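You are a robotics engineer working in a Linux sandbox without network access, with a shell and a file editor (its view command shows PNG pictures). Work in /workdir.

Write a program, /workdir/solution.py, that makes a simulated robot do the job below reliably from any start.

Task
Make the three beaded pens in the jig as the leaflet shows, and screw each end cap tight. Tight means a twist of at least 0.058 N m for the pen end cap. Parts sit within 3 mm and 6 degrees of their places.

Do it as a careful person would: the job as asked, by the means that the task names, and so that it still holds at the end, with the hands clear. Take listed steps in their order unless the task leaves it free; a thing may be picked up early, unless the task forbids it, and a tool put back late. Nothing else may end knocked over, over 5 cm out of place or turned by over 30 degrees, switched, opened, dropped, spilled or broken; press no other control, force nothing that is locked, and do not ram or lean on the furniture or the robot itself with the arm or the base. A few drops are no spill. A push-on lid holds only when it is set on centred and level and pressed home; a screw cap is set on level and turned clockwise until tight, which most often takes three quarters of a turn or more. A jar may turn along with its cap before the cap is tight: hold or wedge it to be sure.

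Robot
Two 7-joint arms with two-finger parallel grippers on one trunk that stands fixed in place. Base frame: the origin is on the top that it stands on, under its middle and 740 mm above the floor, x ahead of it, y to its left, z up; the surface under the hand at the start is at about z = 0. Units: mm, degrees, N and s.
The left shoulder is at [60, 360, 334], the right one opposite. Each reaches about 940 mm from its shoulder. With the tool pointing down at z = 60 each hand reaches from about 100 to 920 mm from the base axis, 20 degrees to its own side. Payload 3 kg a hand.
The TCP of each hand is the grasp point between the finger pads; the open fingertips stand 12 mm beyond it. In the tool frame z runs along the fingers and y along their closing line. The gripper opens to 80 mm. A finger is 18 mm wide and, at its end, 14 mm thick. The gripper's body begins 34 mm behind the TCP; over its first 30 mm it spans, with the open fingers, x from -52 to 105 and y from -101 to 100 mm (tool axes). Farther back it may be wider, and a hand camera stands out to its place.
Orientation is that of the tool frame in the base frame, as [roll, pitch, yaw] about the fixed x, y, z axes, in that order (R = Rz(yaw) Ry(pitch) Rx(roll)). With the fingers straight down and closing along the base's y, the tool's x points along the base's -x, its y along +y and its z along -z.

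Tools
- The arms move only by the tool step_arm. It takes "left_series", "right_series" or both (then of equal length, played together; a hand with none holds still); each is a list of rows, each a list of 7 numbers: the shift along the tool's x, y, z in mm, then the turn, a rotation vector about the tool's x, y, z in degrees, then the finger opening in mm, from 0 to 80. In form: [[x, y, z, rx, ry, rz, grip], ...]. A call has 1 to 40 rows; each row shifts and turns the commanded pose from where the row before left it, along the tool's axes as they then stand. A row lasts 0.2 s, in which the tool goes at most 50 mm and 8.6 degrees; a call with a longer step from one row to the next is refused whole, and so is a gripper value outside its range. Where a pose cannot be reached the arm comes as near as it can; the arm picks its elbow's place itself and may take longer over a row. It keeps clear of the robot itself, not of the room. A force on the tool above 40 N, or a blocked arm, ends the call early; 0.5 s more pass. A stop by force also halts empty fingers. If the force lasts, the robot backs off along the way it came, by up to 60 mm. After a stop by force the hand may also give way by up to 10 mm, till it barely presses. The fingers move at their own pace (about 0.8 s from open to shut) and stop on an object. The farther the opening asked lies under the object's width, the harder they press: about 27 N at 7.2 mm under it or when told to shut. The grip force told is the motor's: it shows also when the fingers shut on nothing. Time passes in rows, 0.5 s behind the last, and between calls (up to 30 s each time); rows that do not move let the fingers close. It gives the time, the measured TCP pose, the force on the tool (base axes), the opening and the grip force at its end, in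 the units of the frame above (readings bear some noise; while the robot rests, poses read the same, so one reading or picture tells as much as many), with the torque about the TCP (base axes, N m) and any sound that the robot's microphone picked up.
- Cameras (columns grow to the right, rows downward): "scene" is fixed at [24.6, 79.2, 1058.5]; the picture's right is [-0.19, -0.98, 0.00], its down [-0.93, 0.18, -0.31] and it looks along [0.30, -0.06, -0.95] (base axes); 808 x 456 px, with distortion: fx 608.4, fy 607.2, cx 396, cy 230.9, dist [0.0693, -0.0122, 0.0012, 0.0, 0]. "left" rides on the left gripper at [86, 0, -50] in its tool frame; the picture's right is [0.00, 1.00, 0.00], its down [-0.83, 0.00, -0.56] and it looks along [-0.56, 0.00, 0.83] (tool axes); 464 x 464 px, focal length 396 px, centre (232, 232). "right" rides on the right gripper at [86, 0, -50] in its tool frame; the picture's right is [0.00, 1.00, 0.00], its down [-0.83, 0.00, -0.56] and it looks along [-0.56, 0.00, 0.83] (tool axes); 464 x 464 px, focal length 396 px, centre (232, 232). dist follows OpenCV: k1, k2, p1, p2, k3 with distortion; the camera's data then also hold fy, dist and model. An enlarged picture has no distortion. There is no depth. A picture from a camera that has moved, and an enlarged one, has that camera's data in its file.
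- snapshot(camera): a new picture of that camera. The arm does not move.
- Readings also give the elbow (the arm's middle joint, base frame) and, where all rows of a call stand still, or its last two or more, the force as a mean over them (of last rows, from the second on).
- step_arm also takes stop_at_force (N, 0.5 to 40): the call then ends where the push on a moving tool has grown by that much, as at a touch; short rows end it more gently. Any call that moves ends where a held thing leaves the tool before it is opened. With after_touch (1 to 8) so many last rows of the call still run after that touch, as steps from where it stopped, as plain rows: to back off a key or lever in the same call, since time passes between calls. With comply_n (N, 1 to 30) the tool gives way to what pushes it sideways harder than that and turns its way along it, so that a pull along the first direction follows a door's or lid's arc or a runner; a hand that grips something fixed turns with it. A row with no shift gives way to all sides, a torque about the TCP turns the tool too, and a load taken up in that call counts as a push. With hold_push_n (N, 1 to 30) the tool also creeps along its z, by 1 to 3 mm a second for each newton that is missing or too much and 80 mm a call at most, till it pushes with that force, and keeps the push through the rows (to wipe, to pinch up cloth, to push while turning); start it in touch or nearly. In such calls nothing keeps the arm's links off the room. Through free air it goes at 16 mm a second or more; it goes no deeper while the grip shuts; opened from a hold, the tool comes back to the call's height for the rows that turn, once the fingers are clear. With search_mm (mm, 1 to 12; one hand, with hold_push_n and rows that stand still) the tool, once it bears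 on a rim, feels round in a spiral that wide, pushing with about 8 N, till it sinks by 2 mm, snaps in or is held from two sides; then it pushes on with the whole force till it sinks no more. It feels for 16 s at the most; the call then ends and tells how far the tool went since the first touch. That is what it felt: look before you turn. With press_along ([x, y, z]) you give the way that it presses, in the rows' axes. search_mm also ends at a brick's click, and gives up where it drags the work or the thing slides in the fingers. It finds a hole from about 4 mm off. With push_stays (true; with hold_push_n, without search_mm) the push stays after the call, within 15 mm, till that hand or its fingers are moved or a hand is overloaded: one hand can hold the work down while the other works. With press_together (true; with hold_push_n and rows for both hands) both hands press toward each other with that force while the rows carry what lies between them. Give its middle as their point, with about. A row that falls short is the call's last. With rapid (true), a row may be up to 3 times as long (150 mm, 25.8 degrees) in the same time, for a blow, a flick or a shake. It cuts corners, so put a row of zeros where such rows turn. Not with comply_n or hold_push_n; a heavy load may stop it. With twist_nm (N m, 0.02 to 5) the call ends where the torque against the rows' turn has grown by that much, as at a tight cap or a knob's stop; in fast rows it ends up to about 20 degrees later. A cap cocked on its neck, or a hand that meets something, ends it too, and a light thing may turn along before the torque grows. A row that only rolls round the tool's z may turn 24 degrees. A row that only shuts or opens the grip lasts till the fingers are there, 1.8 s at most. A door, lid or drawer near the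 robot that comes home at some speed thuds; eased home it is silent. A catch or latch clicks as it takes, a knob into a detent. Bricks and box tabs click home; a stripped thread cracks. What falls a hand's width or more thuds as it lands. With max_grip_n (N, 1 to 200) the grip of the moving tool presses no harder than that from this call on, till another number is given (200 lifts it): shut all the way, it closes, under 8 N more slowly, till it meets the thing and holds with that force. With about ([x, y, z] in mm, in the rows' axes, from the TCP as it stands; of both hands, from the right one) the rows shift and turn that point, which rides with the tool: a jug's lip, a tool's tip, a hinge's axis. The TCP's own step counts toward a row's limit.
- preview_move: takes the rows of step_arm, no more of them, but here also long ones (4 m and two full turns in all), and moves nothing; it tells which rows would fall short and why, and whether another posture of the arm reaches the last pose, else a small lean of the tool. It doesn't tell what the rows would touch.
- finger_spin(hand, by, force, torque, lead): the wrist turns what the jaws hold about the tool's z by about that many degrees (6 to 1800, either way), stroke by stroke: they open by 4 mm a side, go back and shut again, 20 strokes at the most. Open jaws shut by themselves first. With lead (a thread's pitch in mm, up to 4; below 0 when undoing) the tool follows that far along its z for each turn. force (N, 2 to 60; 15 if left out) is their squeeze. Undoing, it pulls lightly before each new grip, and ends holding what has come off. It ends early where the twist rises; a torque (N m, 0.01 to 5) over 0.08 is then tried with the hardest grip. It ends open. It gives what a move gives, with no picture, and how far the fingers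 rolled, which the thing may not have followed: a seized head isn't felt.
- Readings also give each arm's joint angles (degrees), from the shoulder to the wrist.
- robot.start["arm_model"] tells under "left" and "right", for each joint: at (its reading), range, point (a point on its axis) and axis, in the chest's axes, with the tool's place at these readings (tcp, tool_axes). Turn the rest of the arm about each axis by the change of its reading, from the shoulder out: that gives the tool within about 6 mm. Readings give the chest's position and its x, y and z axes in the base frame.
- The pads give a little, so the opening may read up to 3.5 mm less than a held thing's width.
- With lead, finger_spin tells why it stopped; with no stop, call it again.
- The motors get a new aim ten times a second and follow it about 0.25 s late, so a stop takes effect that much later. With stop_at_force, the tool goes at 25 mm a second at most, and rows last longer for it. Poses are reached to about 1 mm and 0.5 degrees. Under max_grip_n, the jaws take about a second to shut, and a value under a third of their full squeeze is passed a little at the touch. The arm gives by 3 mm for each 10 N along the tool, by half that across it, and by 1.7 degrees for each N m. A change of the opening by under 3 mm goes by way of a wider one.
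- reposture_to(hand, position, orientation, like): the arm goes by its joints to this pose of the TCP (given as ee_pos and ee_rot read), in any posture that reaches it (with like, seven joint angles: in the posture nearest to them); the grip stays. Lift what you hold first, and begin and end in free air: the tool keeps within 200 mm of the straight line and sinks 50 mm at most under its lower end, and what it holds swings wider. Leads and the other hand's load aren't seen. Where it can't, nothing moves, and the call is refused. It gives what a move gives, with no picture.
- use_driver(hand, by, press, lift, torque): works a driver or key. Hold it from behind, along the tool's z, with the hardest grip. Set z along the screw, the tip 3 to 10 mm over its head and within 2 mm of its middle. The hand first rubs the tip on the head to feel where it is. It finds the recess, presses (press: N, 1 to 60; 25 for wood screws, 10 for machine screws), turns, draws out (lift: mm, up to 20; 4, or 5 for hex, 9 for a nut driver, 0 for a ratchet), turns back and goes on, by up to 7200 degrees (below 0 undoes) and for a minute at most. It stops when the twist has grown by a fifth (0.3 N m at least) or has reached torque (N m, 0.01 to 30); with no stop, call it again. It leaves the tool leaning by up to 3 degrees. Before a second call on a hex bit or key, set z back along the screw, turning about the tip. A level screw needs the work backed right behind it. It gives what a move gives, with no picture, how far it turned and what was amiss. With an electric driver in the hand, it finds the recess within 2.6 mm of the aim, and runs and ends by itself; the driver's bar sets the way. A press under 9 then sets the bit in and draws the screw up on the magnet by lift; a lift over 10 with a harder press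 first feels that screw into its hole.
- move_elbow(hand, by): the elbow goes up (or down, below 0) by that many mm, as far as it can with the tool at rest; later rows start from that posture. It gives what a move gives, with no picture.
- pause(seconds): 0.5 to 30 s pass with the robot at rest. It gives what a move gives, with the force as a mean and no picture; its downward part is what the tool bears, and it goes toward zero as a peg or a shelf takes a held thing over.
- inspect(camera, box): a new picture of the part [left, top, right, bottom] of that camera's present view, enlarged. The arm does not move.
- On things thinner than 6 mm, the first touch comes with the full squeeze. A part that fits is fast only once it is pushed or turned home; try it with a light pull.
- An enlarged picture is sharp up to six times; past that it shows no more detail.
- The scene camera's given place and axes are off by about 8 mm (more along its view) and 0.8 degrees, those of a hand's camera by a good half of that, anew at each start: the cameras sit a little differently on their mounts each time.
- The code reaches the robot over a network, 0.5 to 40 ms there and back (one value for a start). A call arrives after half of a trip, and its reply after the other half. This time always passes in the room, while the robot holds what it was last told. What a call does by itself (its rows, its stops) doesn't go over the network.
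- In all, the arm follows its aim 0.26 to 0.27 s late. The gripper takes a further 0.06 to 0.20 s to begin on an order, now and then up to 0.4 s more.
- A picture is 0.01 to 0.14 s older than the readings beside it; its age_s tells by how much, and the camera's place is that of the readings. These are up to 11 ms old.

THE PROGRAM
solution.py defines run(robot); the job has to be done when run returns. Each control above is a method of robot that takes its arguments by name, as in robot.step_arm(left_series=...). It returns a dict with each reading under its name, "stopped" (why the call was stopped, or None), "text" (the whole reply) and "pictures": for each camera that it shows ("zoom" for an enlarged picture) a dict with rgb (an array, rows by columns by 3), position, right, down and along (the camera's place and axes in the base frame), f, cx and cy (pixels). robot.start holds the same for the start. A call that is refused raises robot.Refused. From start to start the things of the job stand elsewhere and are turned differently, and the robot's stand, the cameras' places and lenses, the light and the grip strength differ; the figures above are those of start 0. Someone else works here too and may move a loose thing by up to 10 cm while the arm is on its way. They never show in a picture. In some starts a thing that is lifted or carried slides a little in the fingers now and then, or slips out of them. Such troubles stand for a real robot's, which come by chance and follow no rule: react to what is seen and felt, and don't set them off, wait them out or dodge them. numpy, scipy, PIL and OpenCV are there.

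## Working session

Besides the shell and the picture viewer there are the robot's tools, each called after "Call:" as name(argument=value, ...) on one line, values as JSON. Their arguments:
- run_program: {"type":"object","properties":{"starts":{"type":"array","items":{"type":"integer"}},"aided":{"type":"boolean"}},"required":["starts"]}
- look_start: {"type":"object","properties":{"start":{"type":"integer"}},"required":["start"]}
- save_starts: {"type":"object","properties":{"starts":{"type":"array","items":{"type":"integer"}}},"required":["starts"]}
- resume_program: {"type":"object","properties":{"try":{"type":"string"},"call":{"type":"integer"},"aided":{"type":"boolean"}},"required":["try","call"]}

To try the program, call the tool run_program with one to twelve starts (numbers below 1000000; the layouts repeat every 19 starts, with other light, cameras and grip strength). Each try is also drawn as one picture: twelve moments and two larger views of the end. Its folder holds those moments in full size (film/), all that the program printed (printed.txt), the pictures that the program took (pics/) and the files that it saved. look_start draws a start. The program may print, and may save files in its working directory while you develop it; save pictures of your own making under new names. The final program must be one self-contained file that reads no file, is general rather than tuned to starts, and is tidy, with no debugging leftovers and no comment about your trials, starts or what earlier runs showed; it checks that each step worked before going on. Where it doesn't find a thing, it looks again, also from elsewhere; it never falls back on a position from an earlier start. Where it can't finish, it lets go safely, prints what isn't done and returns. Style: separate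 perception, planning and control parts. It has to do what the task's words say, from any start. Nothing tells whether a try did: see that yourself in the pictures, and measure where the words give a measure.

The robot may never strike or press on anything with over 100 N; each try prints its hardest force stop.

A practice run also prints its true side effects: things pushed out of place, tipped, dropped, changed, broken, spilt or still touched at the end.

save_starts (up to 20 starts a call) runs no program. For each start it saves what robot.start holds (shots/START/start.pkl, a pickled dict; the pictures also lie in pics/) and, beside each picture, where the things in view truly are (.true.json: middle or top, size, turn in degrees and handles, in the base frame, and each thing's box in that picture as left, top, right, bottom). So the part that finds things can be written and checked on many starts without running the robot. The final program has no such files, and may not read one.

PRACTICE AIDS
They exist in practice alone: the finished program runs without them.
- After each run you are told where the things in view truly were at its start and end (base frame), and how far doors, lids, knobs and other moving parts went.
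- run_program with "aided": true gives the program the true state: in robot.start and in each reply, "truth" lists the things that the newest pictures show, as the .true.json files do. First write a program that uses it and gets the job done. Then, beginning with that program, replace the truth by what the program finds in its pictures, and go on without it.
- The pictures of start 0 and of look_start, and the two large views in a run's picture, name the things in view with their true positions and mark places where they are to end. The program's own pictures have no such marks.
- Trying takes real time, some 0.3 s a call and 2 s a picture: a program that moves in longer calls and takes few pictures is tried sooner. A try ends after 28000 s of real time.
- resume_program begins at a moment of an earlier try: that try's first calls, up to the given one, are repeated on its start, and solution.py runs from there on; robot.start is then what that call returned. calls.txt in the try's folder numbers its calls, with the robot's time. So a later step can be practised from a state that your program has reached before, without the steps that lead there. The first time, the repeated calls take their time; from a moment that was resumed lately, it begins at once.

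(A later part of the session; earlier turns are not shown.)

View /workdir/tmp/m0.png

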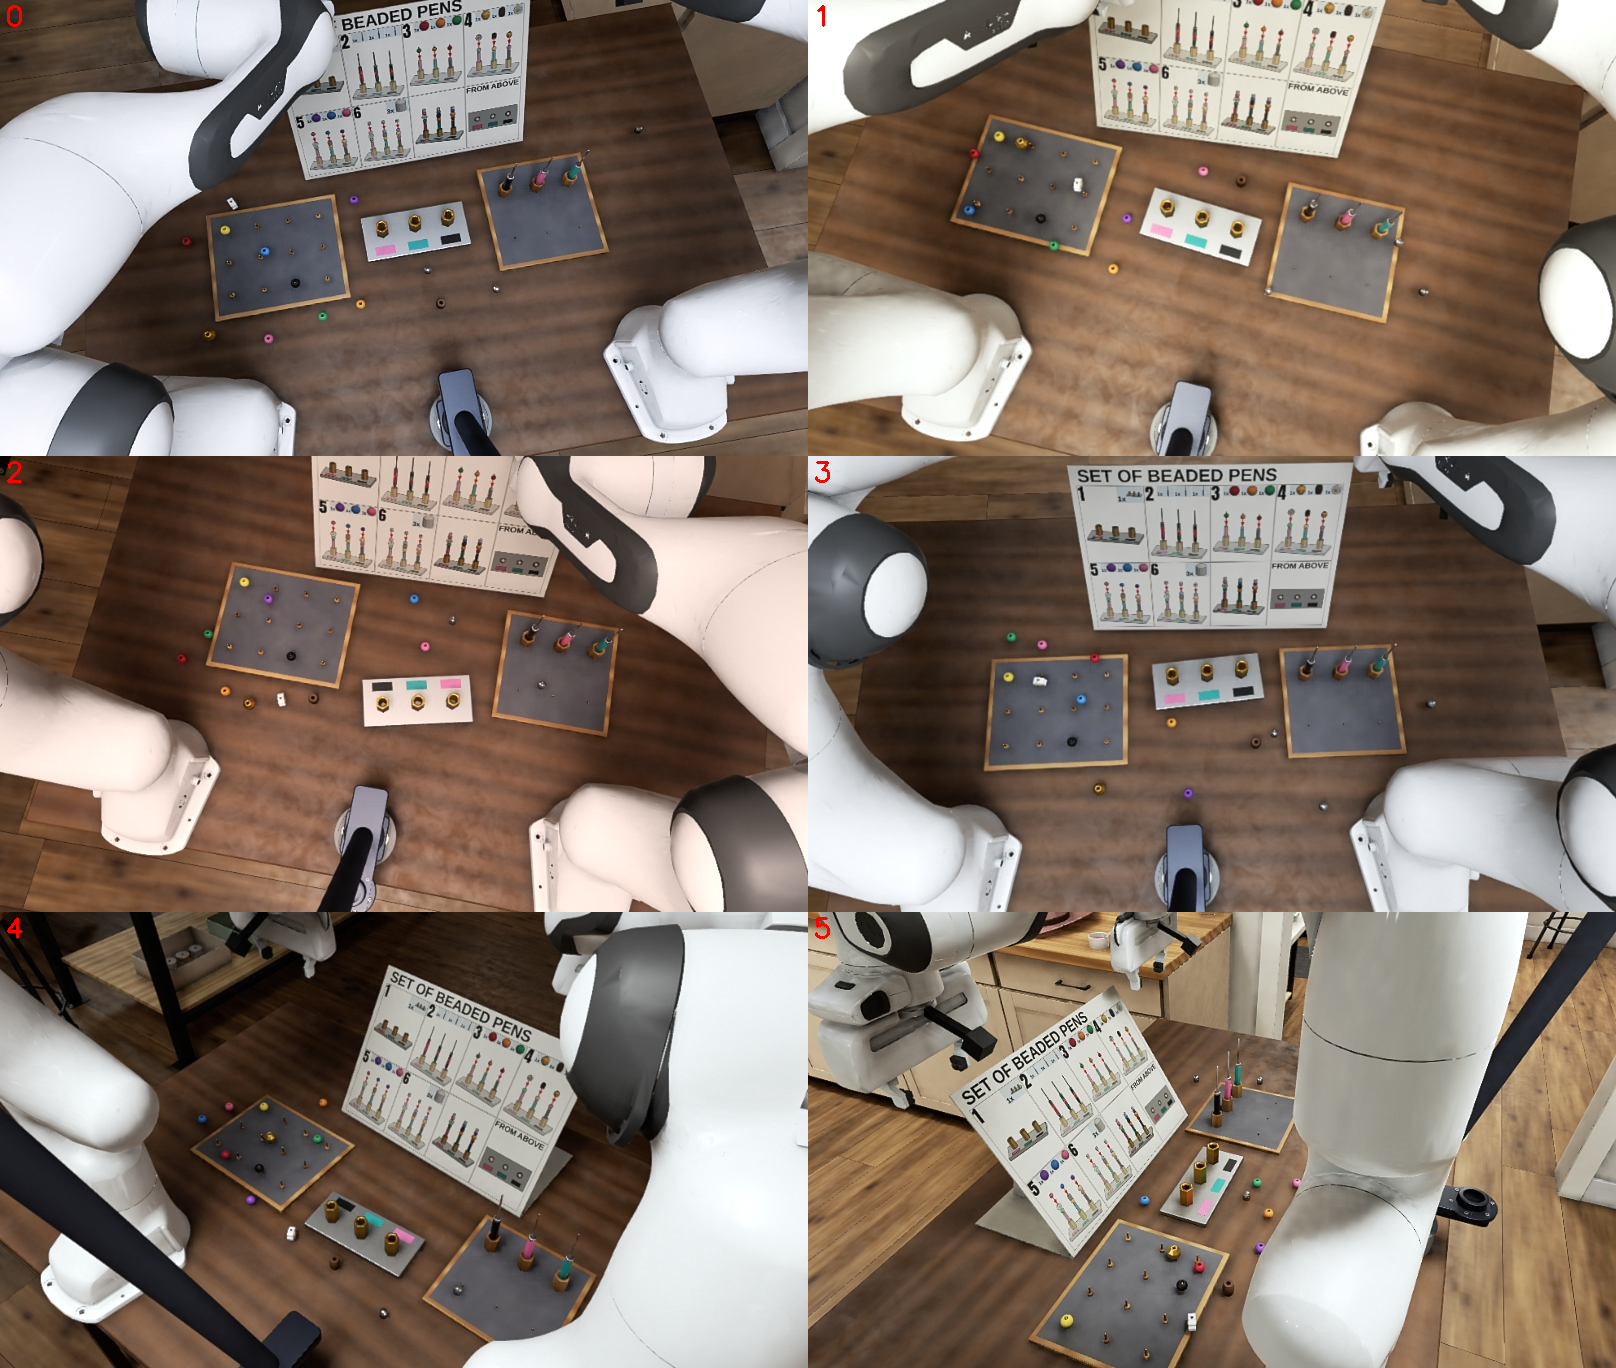

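View /workdir/tmp/m1.png

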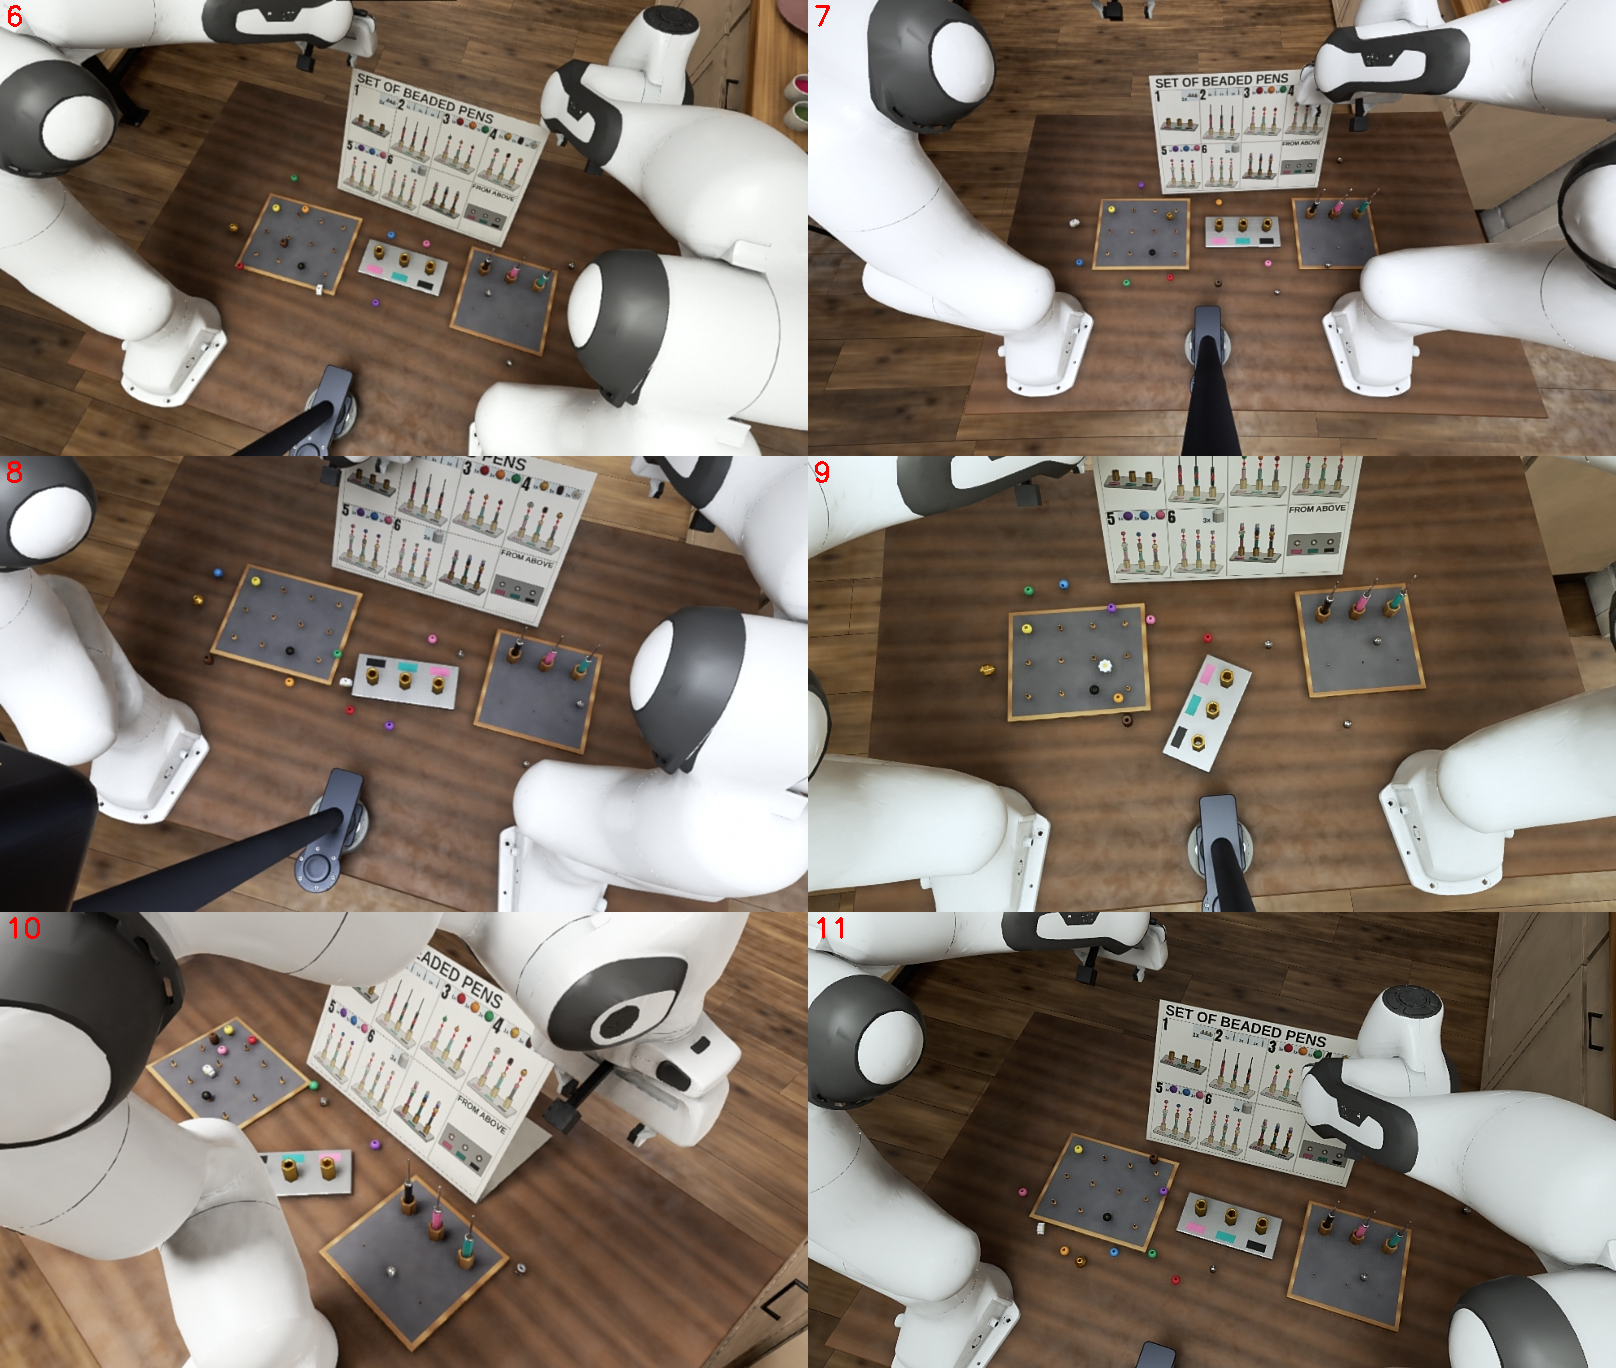

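View /workdir/tmp/m2.png

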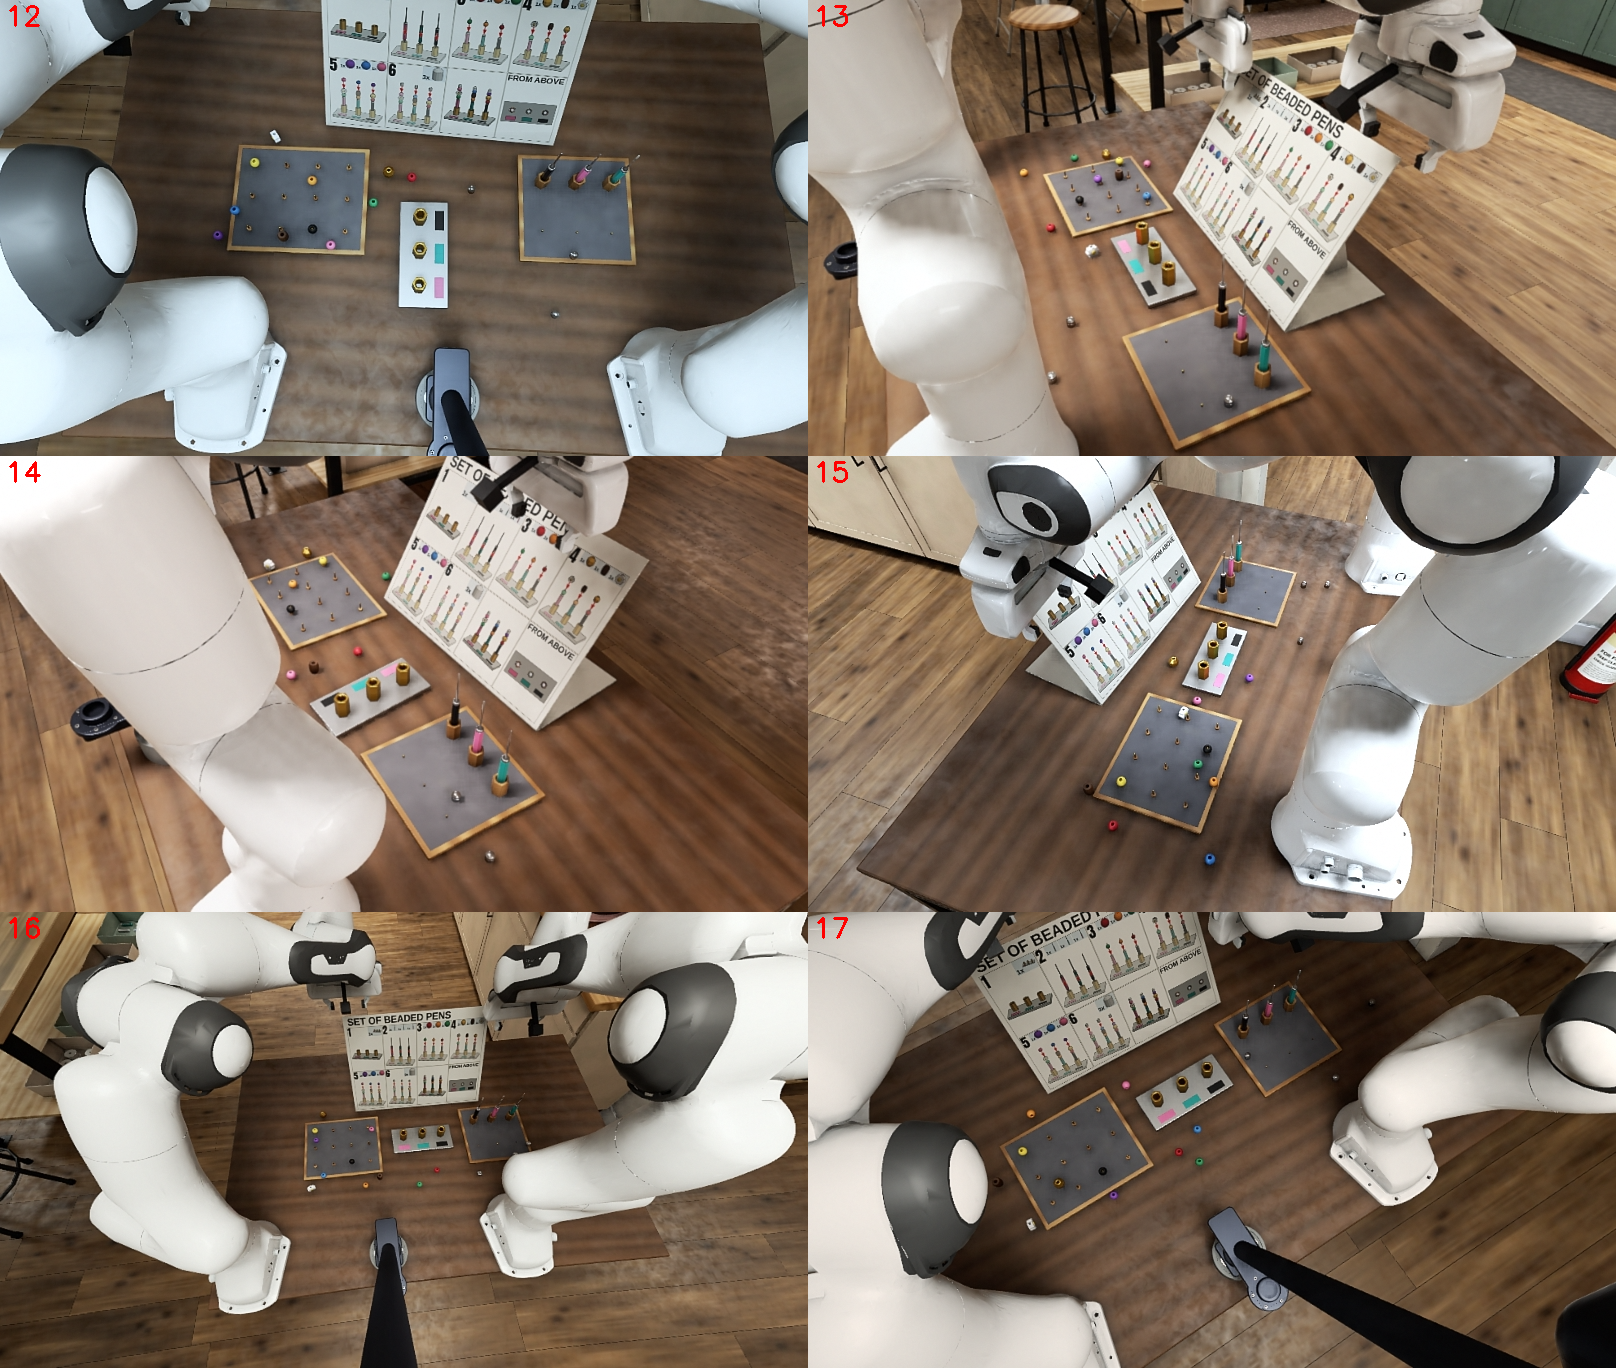

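```bash
cd /workdir; cat > solution.py <<'EOF'
import json
def run(robot):
    print(json.dumps(robot.start.get('truth'), default=str))
    for box in ([255,0,545,180],[262,25,402,110],[400,25,540,110],[275,100,405,180],[400,100,530,180],[335,190,465,260],[460,180,600,300],[170,190,330,320]):
        r=robot.inspect(camera='scene', box=box)
        z=r['pictures']['zoom']
        print(r['text'], z['rgb'].shape, {k:v for k,v in z.items() if k!='rgb'})
EOF
```

```text
(no output)
```

Call:
run_program(starts=[3], aided=true)

```text
start 3: the program ran to its end; ended at 0 s after 8 calls; force stops 0; side effects: none; picture: runs/003_start3/film.png
truly, at the start (base frame, mm): pen beading jig middle [327.0, -45.0, 24.0], turned -86.0 degrees; pink pen barrel middle [330.0, -275.0, 77.0], turned -90.0 degrees; round green bead middle [425.0, 302.0, 7.0], turned -62.0 degrees; daisy bead middle [334.0, 246.0, 19.0], turned -99.0 degrees; round pink bead middle [408.0, 247.0, 7.0], turned -139.0 degrees; teal pen barrel middle [330.0, -335.0, 77.0], turned -90.0 degrees; round orange bead middle [255.0, 20.0, 7.0], turned 11.0 degrees; wooden barrel bead middle [212.0, -122.0, 11.0], turned -165.0 degrees; round blue bead middle [301.0, 174.0, 15.0], turned 177.0 degrees; black pen barrel middle [330.0, -215.0, 77.0], turned -90.0 degrees; round red bead middle [376.0, 152.0, 15.0], turned 110.0 degrees; gold lantern bead middle [145.0, 142.0, 11.0], turned 116.0 degrees; round purple bead middle [133.0, -5.0, 7.0], turned -152.0 degrees; pen end cap middle [229.0, -156.0, 8.0], turned -103.0 degrees; pen end cap middle [103.0, -226.0, 8.0], turned 12.0 degrees; pen end cap middle [271.0, -428.0, 8.0], turned -98.0 degrees
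truly, at the end (base frame, mm): pen beading jig middle [327.0, -45.0, 24.0], turned -86.0 degrees; pink pen barrel middle [330.0, -275.0, 77.0], turned -90.0 degrees; round green bead middle [425.0, 302.0, 7.0], turned -62.0 degrees; daisy bead middle [334.0, 246.0, 19.0], turned -99.0 degrees; round pink bead middle [408.0, 247.0, 7.0], turned -139.0 degrees; teal pen barrel middle [330.0, -335.0, 77.0], turned -90.0 degrees; round orange bead middle [255.0, 20.0, 7.0], turned 11.0 degrees; wooden barrel bead middle [212.0, -122.0, 11.0], turned -165.0 degrees; round blue bead middle [301.0, 174.0, 15.0], turned 177.0 degrees; black pen barrel middle [330.0, -215.0, 77.0], turned -90.0 degrees; round red bead middle [376.0, 152.0, 15.0], turned 110.0 degrees; gold lantern bead middle [145.0, 142.0, 11.0], turned 116.0 degrees; round purple bead middle [133.0, -5.0, 7.0], turned -152.0 degrees; pen end cap middle [229.0, -156.0, 8.0], turned -103.0 degrees; pen end cap middle [103.0, -226.0, 8.0], turned 12.0 degrees; pen end cap middle [271.0, -428.0, 8.0], turned -98.0 degrees
, "foot_top_z": [0.0, 15.0]}, {"name": "pen end cap", "centre": [271.0, -428.0, 8.0], "size": [13.0, 13.0, 15.0], "yaw": -98.0, "tilt": 0, "foot_top_z": [0.0, 15.0]}]
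2.55 times; it has an f, cx and cy of its own (455, 808, 3) {'position': array([  -3.4,  -32.2, 1017.9]), 'right': array([-0.045, -0.999,  0.   ]), 'down': array([-0.9545,  0.043 , -0.2952]), 'along': array([ 0.2949, -0.0133, -0.9554]), 'f': 1550.6, 'cx': 393.8, 'cy': 584.8, 'age_s': 0.03}
5.39 times; it has an f, cx and cy of its own (455, 808, 3) {'position': array([  -3.4,  -32.2, 1017.9]), 'right': array([-0.045, -0.999,  0.   ]), 'down': array([-0.9545,  0.043 , -0.2952]), 'along': array([ 0.2949, -0.0133, -0.9554]), 'f': 3281.5, 'cx': 747.2, 'cy': 1105.6, 'age_s': 0.036}
5.39 times; it has an f, cx and cy of its own (455, 808, 3) {'position': array([  -3.4,  -32.2, 1017.9]), 'right': array([-0.045, -0.999,  0.   ]), 'down': array([-0.9545,  0.043 , -0.2952]), 'along': array([ 0.2949, -0.0133, -0.9554]), 'f': 3278.3, 'cx': 7.6, 'cy': 1104.5, 'age_s': 0.033}
5.69 times; it has an f, cx and cy of its own (455, 808, 3) {'position': array([  -3.4,  -32.2, 1017.9]), 'right': array([-0.045, -0.999,  0.   ]), 'down': array([-0.9545,  0.043 , -0.2952]), 'along': array([ 0.2949, -0.0133, -0.9554]), 'f': 3464.5, 'cx': 721.8, 'cy': 745.2, 'age_s': 0.03}
5.69 times; it has an f, cx and cy of its own (455, 808, 3) {'position': array([  -3.4,  -32.2, 1017.9]), 'right': array([-0.045, -0.999,  0.   ]), 'down': array([-0.9545,  0.043 , -0.2952]), 'along': array([ 0.2949, -0.0133, -0.9554]), 'f': 3461.0, 'cx': 12.7, 'cy': 744.4, 'age_s': 0.027}
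6.22 times; it has an f, cx and cy of its own (455, 808, 3) {'position': array([  -3.4,  -32.2, 1017.9]), 'right': array([-0.045, -0.999,  0.   ]), 'down': array([-0.9545,  0.043 , -0.2952]), 'along': array([ 0.2949, -0.0133, -0.9554]), 'f': 3784.1, 'cx': 379.2, 'cy': 264.3, 'age_s': 0.033}
3.79 times; it has an f, cx and cy of its own (455, 808, 3) {'position': array([  -3.4,  -32.2, 1017.9]), 'right': array([-0.045, -0.999,  0.   ]), 'down': array([-0.9545,  0.043 , -0.2952]), 'along': array([ 0.2949, -0.0133, -0.9554]), 'f': 2308.1, 'cx': -101.4, 'cy': 193.1, 'age_s': 0.04}
3.50 times; it has an f, cx and cy of its own (455, 808, 3) {'position': array([  -3.4,  -32.2, 1017.9]), 'right': array([-0.045, -0.999,  0.   ]), 'down': array([-0.9545,  0.043 , -0.2952]), 'along': array([ 0.2949, -0.0133, -0.9554]), 'f': 2131.0, 'cx': 911.3, 'cy': 143.3, 'age_s': 0.037}
```

```bash
cd /workdir; ls -R runs/003_start3; cat runs/003_start3/calls.txt; head -c 1500 runs/003_start3/printed.txt; python3 -c "
import cv2,glob,numpy as np
f=sorted(glob.glob('runs/003_start3/pics/*zoom.png'))
ims=[cv2.imread(x) for x in f]
cv2.imwrite('tmp/a.png',np.vstack([np.hstack(ims[1:3]),np.hstack(ims[3:5])]))
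cv2.imwrite('tmp/b.png',np.vstack([np.hstack([ims[0],ims[5]]),np.hstack(ims[6:8])]))
"
```

```text
runs/003_start3:
calls.txt
film
film.png
pics
printed.txt
solution.py

runs/003_start3/film:
00_0s.png
01_0s.png
02_0s.png
03_0s.png
04_0s.png
05_0s.png
06_0s.png
07_0s.png
08_0s.png
09_0s.png
10_0s.png
11_0s.png

runs/003_start3/pics:
000_left.json
000_left.png
000_right.json
000_right.png
000_scene.json
000_scene.png
001_zoom.json
001_zoom.png
002_zoom.json
002_zoom.png
003_zoom.json
003_zoom.png
004_zoom.json
004_zoom.png
005_zoom.json
005_zoom.png
006_zoom.json
006_zoom.png
007_zoom.json
007_zoom.png
008_zoom.json
008_zoom.png
1 0.1 s inspect
2 0.1 s inspect
3 0.1 s inspect
4 0.2 s inspect
5 0.2 s inspect
6 0.2 s inspect
7 0.3 s inspect
8 0.3 s inspect
[{"name": "pen beading jig", "centre": [327.0, -45.0, 24.0], "size": [190.0, 85.0, 48.0], "yaw": -86.0, "tilt": 0, "foot_top_z": [0.0, 48.0]}, {"name": "pink pen barrel", "centre": [330.0, -275.0, 77.0], "size": [12.0, 13.0, 138.0], "yaw": -90.0, "tilt": 0, "foot_top_z": [8.0, 146.0]}, {"name": "round green bead", "centre": [425.0, 302.0, 7.0], "size": [17.0, 17.0, 15.0], "yaw": -62.0, "tilt": 0, "foot_top_z": [0.0, 15.0]}, {"name": "daisy bead", "centre": [334.0, 246.0, 19.0], "size": [22.0, 10.0, 22.0], "yaw": -99.0, "tilt": 0, "foot_top_z": [8.0, 30.0]}, {"name": "round pink bead", "centre": [408.0, 247.0, 7.0], "size": [17.0, 17.0, 15.0], "yaw": -139.0, "tilt": 0, "foot_top_z": [0.0, 15.0]}, {"name": "teal pen barrel", "centre": [330.0, -335.0, 77.0], "size": [12.0, 13.0, 138.0], "yaw": -90.0, "tilt": 0, "foot_top_z": [8.0, 146.0]}, {"name": "round orange bead", "centre": [255.0, 20.0, 7.0], "size": [17.0, 17.0, 15.0], "yaw": 11.0, "tilt": 0, "foot_top_z": [0.0, 15.0]}, {"name": "wooden barrel bead", "centre": [212.0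, -122.0, 11.0], "size": [18.0, 18.0, 22.0], "yaw": -165.0, "tilt": 0, "foot_top_z": [0.0, 22.0]}, {"name": "round blue bead", "centre": [301.0, 174.0, 15.0], "size": [17.0, 17.0, 15.0], "yaw": 177.0, "tilt": 0, "foot_top_z": [8.0, 23.0]}, {"name": "black pen barrel", "centre": [330.0, -215.0, 77.0], "size": [12.0, 13.0, 138.0], "yaw": -90.0, "tilt": 0, "foot_top_z": [8.0, 146.0]}, {"name": "round red bead", "centre": [376.0, 152.0, 15.0], "size": [17.0, 17.0,
```

View /workdir/tmp/a.png

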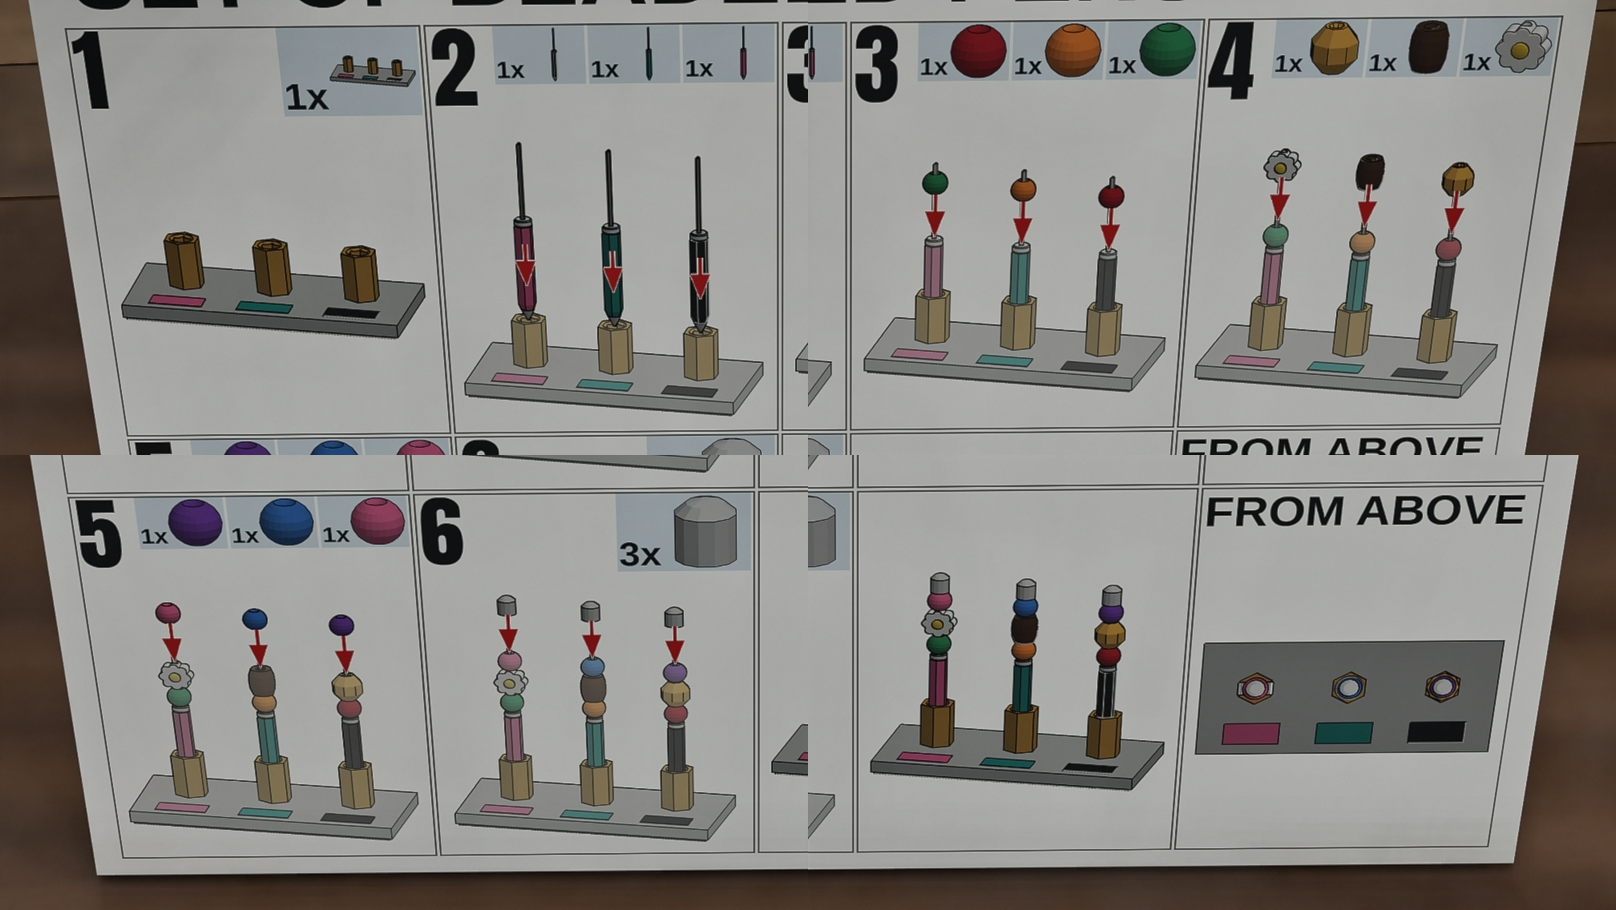

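View /workdir/tmp/b.png

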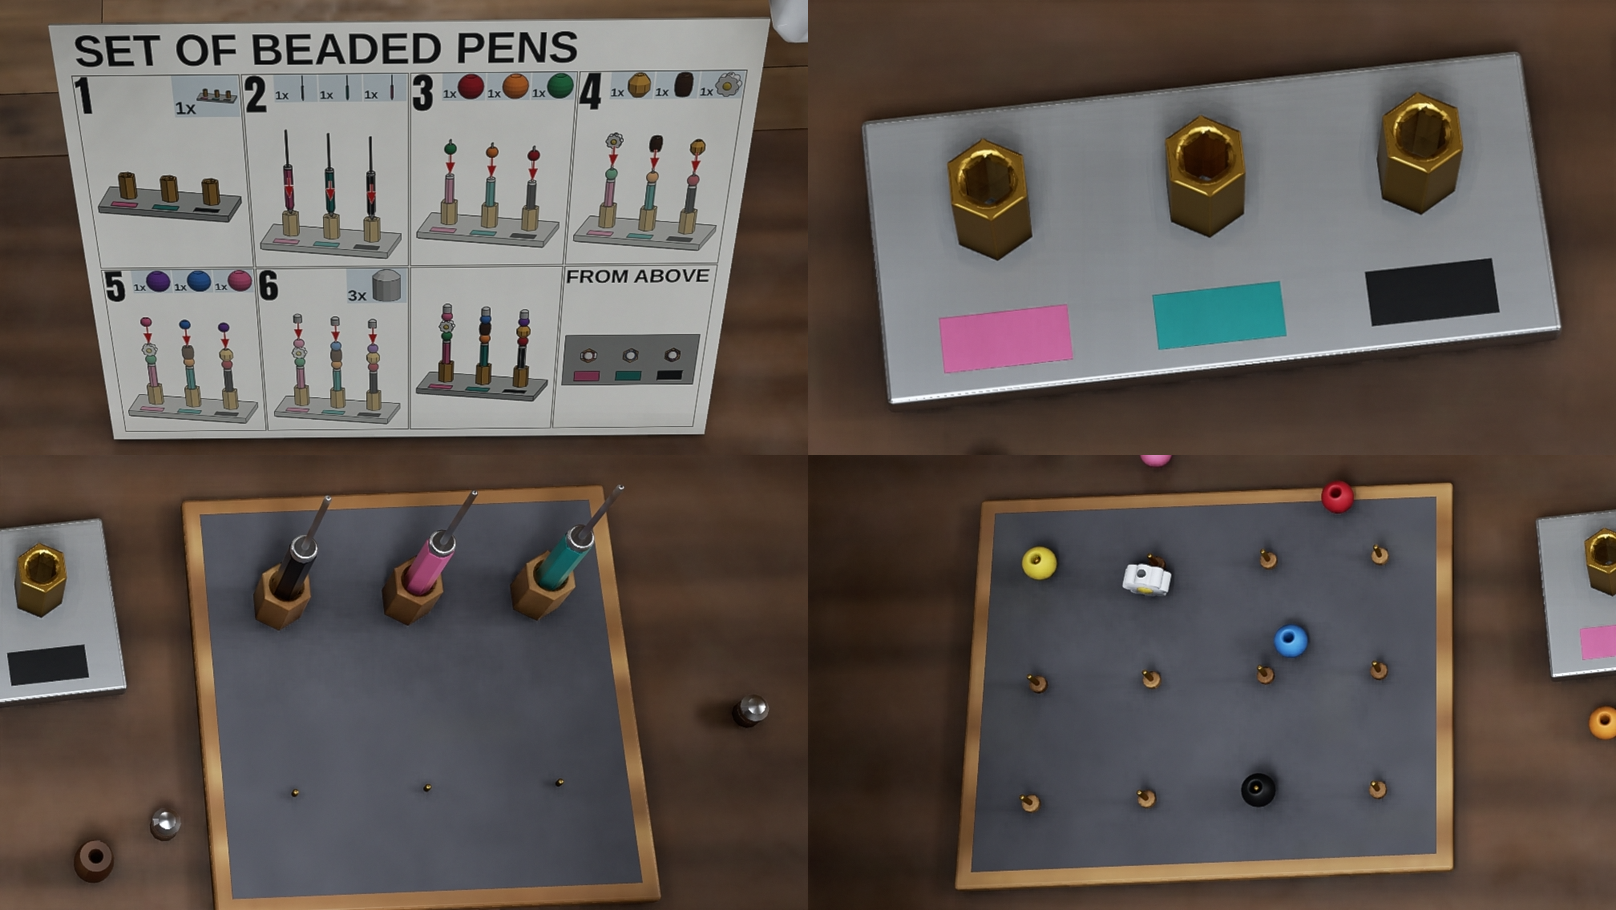

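```bash
cd /workdir; mkdir -p dev; cat > dev/base.py <<'EOF'
import time, json, pickle
import numpy as np, cv2
from scipy.spatial.transform import Rotation as Rot
np.set_printoptions(precision=2, suppress=True, linewidth=200)
def rpy(a): return Rot.from_euler('xyz', a, degrees=True).as_matrix()
def Rz(a): return Rot.from_euler('z', a, degrees=True).as_matrix()
def Ry(a): return Rot.from_euler('y', a, degrees=True).as_matrix()
def Rx(a): return Rot.from_euler('x', a, degrees=True).as_matrix()
DOWN=np.diag([-1.,1,-1])
def ori(yaw=0,tilt=0): return Rz(yaw)@DOWN@Ry(tilt)
class Bot:
    def __init__(s, robot):
        s.r=robot; s.last=robot.start; s.grip={h:robot.start[h+'_grip_width'] for h in('left','right')}
        s.grip={h:min(80,v) for h,v in s.grip.items()}
    def pose(s,h): return np.array(s.last[h+'_ee_pos']), rpy(s.last[h+'_ee_rot'])
    def rows(s,h,p,R,g=None,mm=40,deg=8,start=None):
        p0,R0=start or s.pose(h); g=s.grip[h] if g is None else g
        rv=Rot.from_matrix(R0.T@R).as_rotvec(degrees=True)
        n=int(max(1,np.ceil(np.linalg.norm(p-p0)/mm),np.ceil(np.linalg.norm(rv)/deg)))
        out=[];Rc=R0
        for i in range(n):
            out.append([*(Rc.T@(p-p0)/n),*(rv/n),g]); Rc=Rc@Rot.from_rotvec(rv/n,degrees=True).as_matrix()
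        s.grip[h]=g
        return [[float(v) for v in r] for r in out]
    def call(s,name,**k):
        t=time.time(); r=getattr(s.r,name)(**k)
        if 'left_ee_pos' in r or 'right_ee_pos' in r: s.last={**s.last,**r}
        s.dt=time.time()-t
        return r
    def go(s,h,p,R=None,g=None,mm=40,deg=8,quiet=False,**k):
        p=np.array(p,float); R=s.pose(h)[1] if R is None else R
        r=s.call('step_arm',**{h+'_series':s.rows(h,p,R,g,mm,deg)},**k)
        pp,RR=s.pose(h)
        if not quiet: print('go',h,p,'err',pp-p,Rot.from_matrix(RR@R.T).as_rotvec(degrees=True),'F',r[h+'_force'],'w',r[h+'_grip_width'],r[h+'_gripper_force'],'stop',r['stopped'],'t',r['time'],'dt %.1f'%s.dt, list(r['pictures']))
        return r
EOF
cat > dev/e1.py <<'EOF'
def run(robot):
    b=Bot(robot)
    r=b.go('right',[300,-275,300],ori())
    print(r['text']); print(r.keys())
    b.go('right',[300,-275,300],ori())
    b.go('right',[300,-275,300],ori())
    b.go('right',[270,-275,170],ori(0,-45))
    b.call('snapshot',camera='right'); print(b.dt)
    b.go('right',[290,-275,130],ori(0,-45))
    r=b.call('snapshot',camera='right'); print(b.dt, r['text'], r.keys())
    b.call('inspect',camera='right',box=[132,100,332,300]); print(b.dt)
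    b.go('left',[300,200,200],ori())
    b.call('snapshot',camera='left')
    b.go('left',[255,20,150],ori())
    b.go('left',[225,20,60],ori())
    b.call('snapshot',camera='left')
    b.call('inspect',camera='left',box=[172,150,292,270]); print(b.dt)
    b.call('snapshot',camera='scene')
    b.go('left',[225,20,60],ori(),g=20)
    b.call('snapshot',camera='left')
    b.go('left',[225,20,60],ori(),g=0)
    b.call('snapshot',camera='left')
EOF
cat dev/base.py dev/e1.py > solution.py
```

```text
(no output)
```

Call:
run_program(starts=[3], aided=true)

```text
start 3: the program ran to its end; ended at 12 s after 19 calls; force stops 5, the hardest at 64 N; side effects: bead pens leaflet is still touched; picture: runs/004_start3/film.png
truly, at the start (base frame, mm): pen beading jig middle [327.0, -45.0, 24.0], turned -86.0 degrees; pink pen barrel middle [330.0, -275.0, 77.0], turned -90.0 degrees; round green bead middle [425.0, 302.0, 7.0], turned -62.0 degrees; daisy bead middle [334.0, 246.0, 19.0], turned -99.0 degrees; round pink bead middle [408.0, 247.0, 7.0], turned -139.0 degrees; teal pen barrel middle [330.0, -335.0, 77.0], turned -90.0 degrees; round orange bead middle [255.0, 20.0, 7.0], turned 11.0 degrees; wooden barrel bead middle [212.0, -122.0, 11.0], turned -165.0 degrees; round blue bead middle [301.0, 174.0, 15.0], turned 177.0 degrees; black pen barrel middle [330.0, -215.0, 77.0], turned -90.0 degrees; round red bead middle [376.0, 152.0, 15.0], turned 110.0 degrees; gold lantern bead middle [145.0, 142.0, 11.0], turned 116.0 degrees; round purple bead middle [133.0, -5.0, 7.0], turned -152.0 degrees; pen end cap middle [229.0, -156.0, 8.0], turned -103.0 degrees; pen end cap middle [103.0, -226.0, 8.0], turned 12.0 degrees; pen end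 cap middle [271.0, -428.0, 8.0], turned -98.0 degrees
truly, at the end (base frame, mm): pen beading jig middle [304.0, -52.0, 24.0], turned -77.0 degrees; pink pen barrel middle [324.0, -278.0, 77.0], turned -88.0 degrees; round green bead middle [425.0, 302.0, 7.0], turned -62.0 degrees; daisy bead middle [278.0, 256.0, 19.0], turned -109.0 degrees; round pink bead middle [408.0, 247.0, 7.0], turned -139.0 degrees; teal pen barrel middle [326.0, -338.0, 77.0], turned -88.0 degrees; round orange bead middle [237.0, 15.0, 7.0], turned -4.0 degrees; wooden barrel bead middle [212.0, -122.0, 11.0], turned -165.0 degrees; round blue bead middle [228.0, 193.0, 15.0], turned 166.0 degrees; black pen barrel middle [322.0, -218.0, 77.0], turned -88.0 degrees; round red bead middle [296.0, 157.0, 15.0], turned 99.0 degrees; gold lantern bead middle [90.0, 159.0, 11.0], turned 97.0 degrees; round purple bead middle [133.0, -5.0, 7.0], turned -152.0 degrees; pen end cap middle [229.0, -156.0, 8.0], turned -103.0 degrees; pen end cap middle [103.0, -226.0, 8.0], turned 12.0 degrees; pen end cap middle [271.0, -428.0, 8.0], turned -98.0 degrees
[0.0001, 1.0, 0.0], [0.0, 0.0, 1.0]]
dict_keys(['stopped', 'text', 'time', 'left_ee_pos', 'left_ee_rot', 'left_force', 'left_moment', 'left_grip_width', 'left_gripper_force', 'left_joint angles', 'left_elbow', 'right_ee_pos', 'right_ee_rot', 'right_force', 'right_moment', 'right_grip_width', 'right_gripper_force', 'right_joint angles', 'right_elbow', "right joints allow a turn about the tool's z of", 'chest position', 'chest axes', 'truth', 'pictures'])
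go right [ 300. -275.  300.] err [-0.1 -0.4  0.9] [-0.   0.1  0. ] F [0.3, 0.0, 0.0] w 80.1 0.0 stop None t 2.3 dt 0.6 []
go right [ 300. -275.  300.] err [ 1.4 -0.3 -0.2] [-0. -0.  0.] F [-0.1, -0.3, -0.3] w 80.1 0.0 stop None t 3.0 dt 0.7 []
go right [ 270. -275.  170.] err [25.9  2.  98.2] [ 0.06 34.4   0.14] F [-0.5, 0.1, -0.3] w 80.1 0.0 stop None t 5.6 dt 2.0 []
1.3737447261810303
go right [ 290. -275.  130.] err [  6.    2.7 137.1] [-0.03 33.9   0.1 ] F [-0.3, -0.2, 0.7] w 80.1 0.1 stop None t 6.4 dt 0.6 []
0.752655029296875 taken dict_keys(['stopped', 'text', 'taken', 'truth', 'pictures'])
0.5675132274627686
go left [300. 200. 200.] err [169.9 -40.4  41.6] [-3.4  -0.08  2.7 ] F [1.2, -0.5, 0.6] w 80.1 0.0 stop stopped in row 7 (left hand): the force on the tool passed its limit at 64 N (the readings are from after the stop); the commanded pose is now the measured one t 8.3 dt 3.1 []
go left [255.  20. 150.] err [196.2 122.1  93.8] [-5.17 -1.04  3.06] F [1.7, 0.8, 0.7] w 80.2 0.0 stop stopped in row 3 (left hand): the force on the tool passed its limit at 48 N (the readings are from after the stop); the commanded pose is now the measured one t 9.3 dt 1.4 []
go left [225.  20.  60.] err [218.2 116.7 186.2] [-6.26 -1.4   3.63] F [0.4, 0.7, 1.1] w 80.2 0.1 stop stopped in row 2 (left hand): the force on the tool passed its limit at 44 N (the readings are from after the stop); the commanded pose is now the measured one t 10.2 dt 1.5 []
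0.5139799118041992
go left [225.  20.  60.] err [208.6 110.2 188.9] [-7.85 -1.59  4.1 ] F [1.3, 0.6, 0.9] w 63.4 1.1 stop stopped in row 2 (left hand): the force on the tool passed its limit at 54 N (the readings are from after the stop); the commanded pose is now the measured one t 11.2 dt 1.7 []
go left [225.  20.  60.] err [201.9 104.  191.5] [-8.93 -1.86  4.47] F [0.0, 0.8, 0.7] w 52.8 1.1 stop stopped in row 2 (left hand): the force on the tool passed its limit at 56 N (the readings are from after the stop); the commanded pose is now the measured one t 12.2 dt 1.5 []
```

```bash
cd /workdir; d=$(ls -d runs/* | tail -1); cat $d/printed.txt | cut -c1-400; ls $d/pics; cat $d/calls.txt
```

```text
go right [ 300. -275.  300.] err [-1.9  0.2 -1.1] [-0.1 -0.3 -0. ] F [-0.5, 0.3, 0.0] w 80.1 0.0 stop None t 1.6 dt 1.3 []
time: 1.6
left_ee_pos: [672.3, 115.3, 248.3]
left_ee_rot: [-180.0, 0.0, 180.0]
left_force: [-0.7, -0.6, -0.4]
left_moment: [-0.05, 0.0, 0.0]
left_grip_width: 80.2
left_gripper_force: 0.0
left_joint angles: [17.0, 23.8, 5.4, 98.5, -2.6, 57.9, 23.4]
left_elbow: [250.8, 293.6, 592.5]
right_ee_pos: [298.1, -274.8, 298.9]
right_ee_rot: [-179.9, 0.3, -180.0]
right_force: [-0.5, 0.3, 0.0]
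right_moment: [0.01, 0.0, 0.02]
right_grip_width: 80.1
right_gripper_force: 0.0
right_joint angles: [9.2, -58.5, 10.6, 169.5, 9.5, 68.6, 11.4]
right_elbow: [-169.0, -381.7, 563.3]
right joints allow a turn about the tool's z of: [140.0, -280.0]
chest position: [0.0, -0.0, 334.0]
chest axes: [[1.0, -0.0001, 0.0], [0.0001, 1.0, 0.0], [0.0, 0.0, 1.0]]
dict_keys(['stopped', 'text', 'time', 'left_ee_pos', 'left_ee_rot', 'left_force', 'left_moment', 'left_grip_width', 'left_gripper_force', 'left_joint angles', 'left_elbow', 'right_ee_pos', 'right_ee_rot', 'right_force', 'right_moment', 'right_grip_width', 'right_gripper_force', 'right_joint angles', 'right_elbow', "right joints allow a turn about the tool's z of", 'chest position', 'chest axes', '
go right [ 300. -275.  300.] err [-0.1 -0.4  0.9] [-0.   0.1  0. ] F [0.3, 0.0, 0.0] w 80.1 0.0 stop None t 2.3 dt 0.6 []
go right [ 300. -275.  300.] err [ 1.4 -0.3 -0.2] [-0. -0.  0.] F [-0.1, -0.3, -0.3] w 80.1 0.0 stop None t 3.0 dt 0.7 []
go right [ 270. -275.  170.] err [25.9  2.  98.2] [ 0.06 34.4   0.14] F [-0.5, 0.1, -0.3] w 80.1 0.0 stop None t 5.6 dt 2.0 []
1.3737447261810303
go right [ 290. -275.  130.] err [  6.    2.7 137.1] [-0.03 33.9   0.1 ] F [-0.3, -0.2, 0.7] w 80.1 0.1 stop None t 6.4 dt 0.6 []
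0.752655029296875 taken dict_keys(['stopped', 'text', 'taken', 'truth', 'pictures'])
0.5675132274627686
go left [300. 200. 200.] err [169.9 -40.4  41.6] [-3.4  -0.08  2.7 ] F [1.2, -0.5, 0.6] w 80.1 0.0 stop stopped in row 7 (left hand): the force on the tool passed its limit at 64 N (the readings are from after the stop); the commanded pose is now the measured one t 8.3 dt 3.1 []
go left [255.  20. 150.] err [196.2 122.1  93.8] [-5.17 -1.04  3.06] F [1.7, 0.8, 0.7] w 80.2 0.0 stop stopped in row 3 (left hand): the force on the tool passed its limit at 48 N (the readings are from after the stop); the commanded pose is now the measured one t 9.3 dt 1.4 []
go left [225.  20.  60.] err [218.2 116.7 186.2] [-6.26 -1.4   3.63] F [0.4, 0.7, 1.1] w 80.2 0.1 stop stopped in row 2 (left hand): the force on the tool passed its limit at 44 N (the readings are from after the stop); the commanded pose is now the measured one t 10.2 dt 1.5 []
0.5139799118041992
go left [225.  20.  60.] err [208.6 110.2 188.9] [-7.85 -1.59  4.1 ] F [1.3, 0.6, 0.9] w 63.4 1.1 stop stopped in row 2 (left hand): the force on the tool passed its limit at 54 N (the readings are from after the stop); the commanded pose is now the measured one t 11.2 dt 1.7 []
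go left [225.  20.  60.] err [201.9 104.  191.5] [-8.93 -1.86  4.47] F [0.0, 0.8, 0.7] w 52.8 1.1 stop stopped in row 2 (left hand): the force on the tool passed its limit at 56 N (the readings are from after the stop); the commanded pose is now the measured one t 12.2 dt 1.5 []
000_left.json
000_left.png
000_right.json
000_right.png
000_scene.json
000_scene.png
006_right.json
006_right.png
008_right.json
008_right.png
009_zoom.json
009_zoom.png
011_left.json
011_left.png
014_left.json
014_left.png
015_zoom.json
015_zoom.png
016_scene.json
016_scene.png
018_left.json
018_left.png
020_left.json
020_left.png
1 1.6 s step_arm
2 2.3 s step_arm
3 3.0 s step_arm
4 5.6 s step_arm
5 5.6 s snapshot
6 6.4 s step_arm
7 6.4 s snapshot
8 6.4 s inspect
9 8.3 s step_arm
10 8.3 s snapshot
11 9.3 s step_arm
12 10.2 s step_arm
13 10.3 s snapshot
14 10.3 s inspect
15 10.3 s snapshot
16 11.2 s step_arm
17 11.2 s snapshot
18 12.2 s step_arm
19 12.2 s snapshot
```

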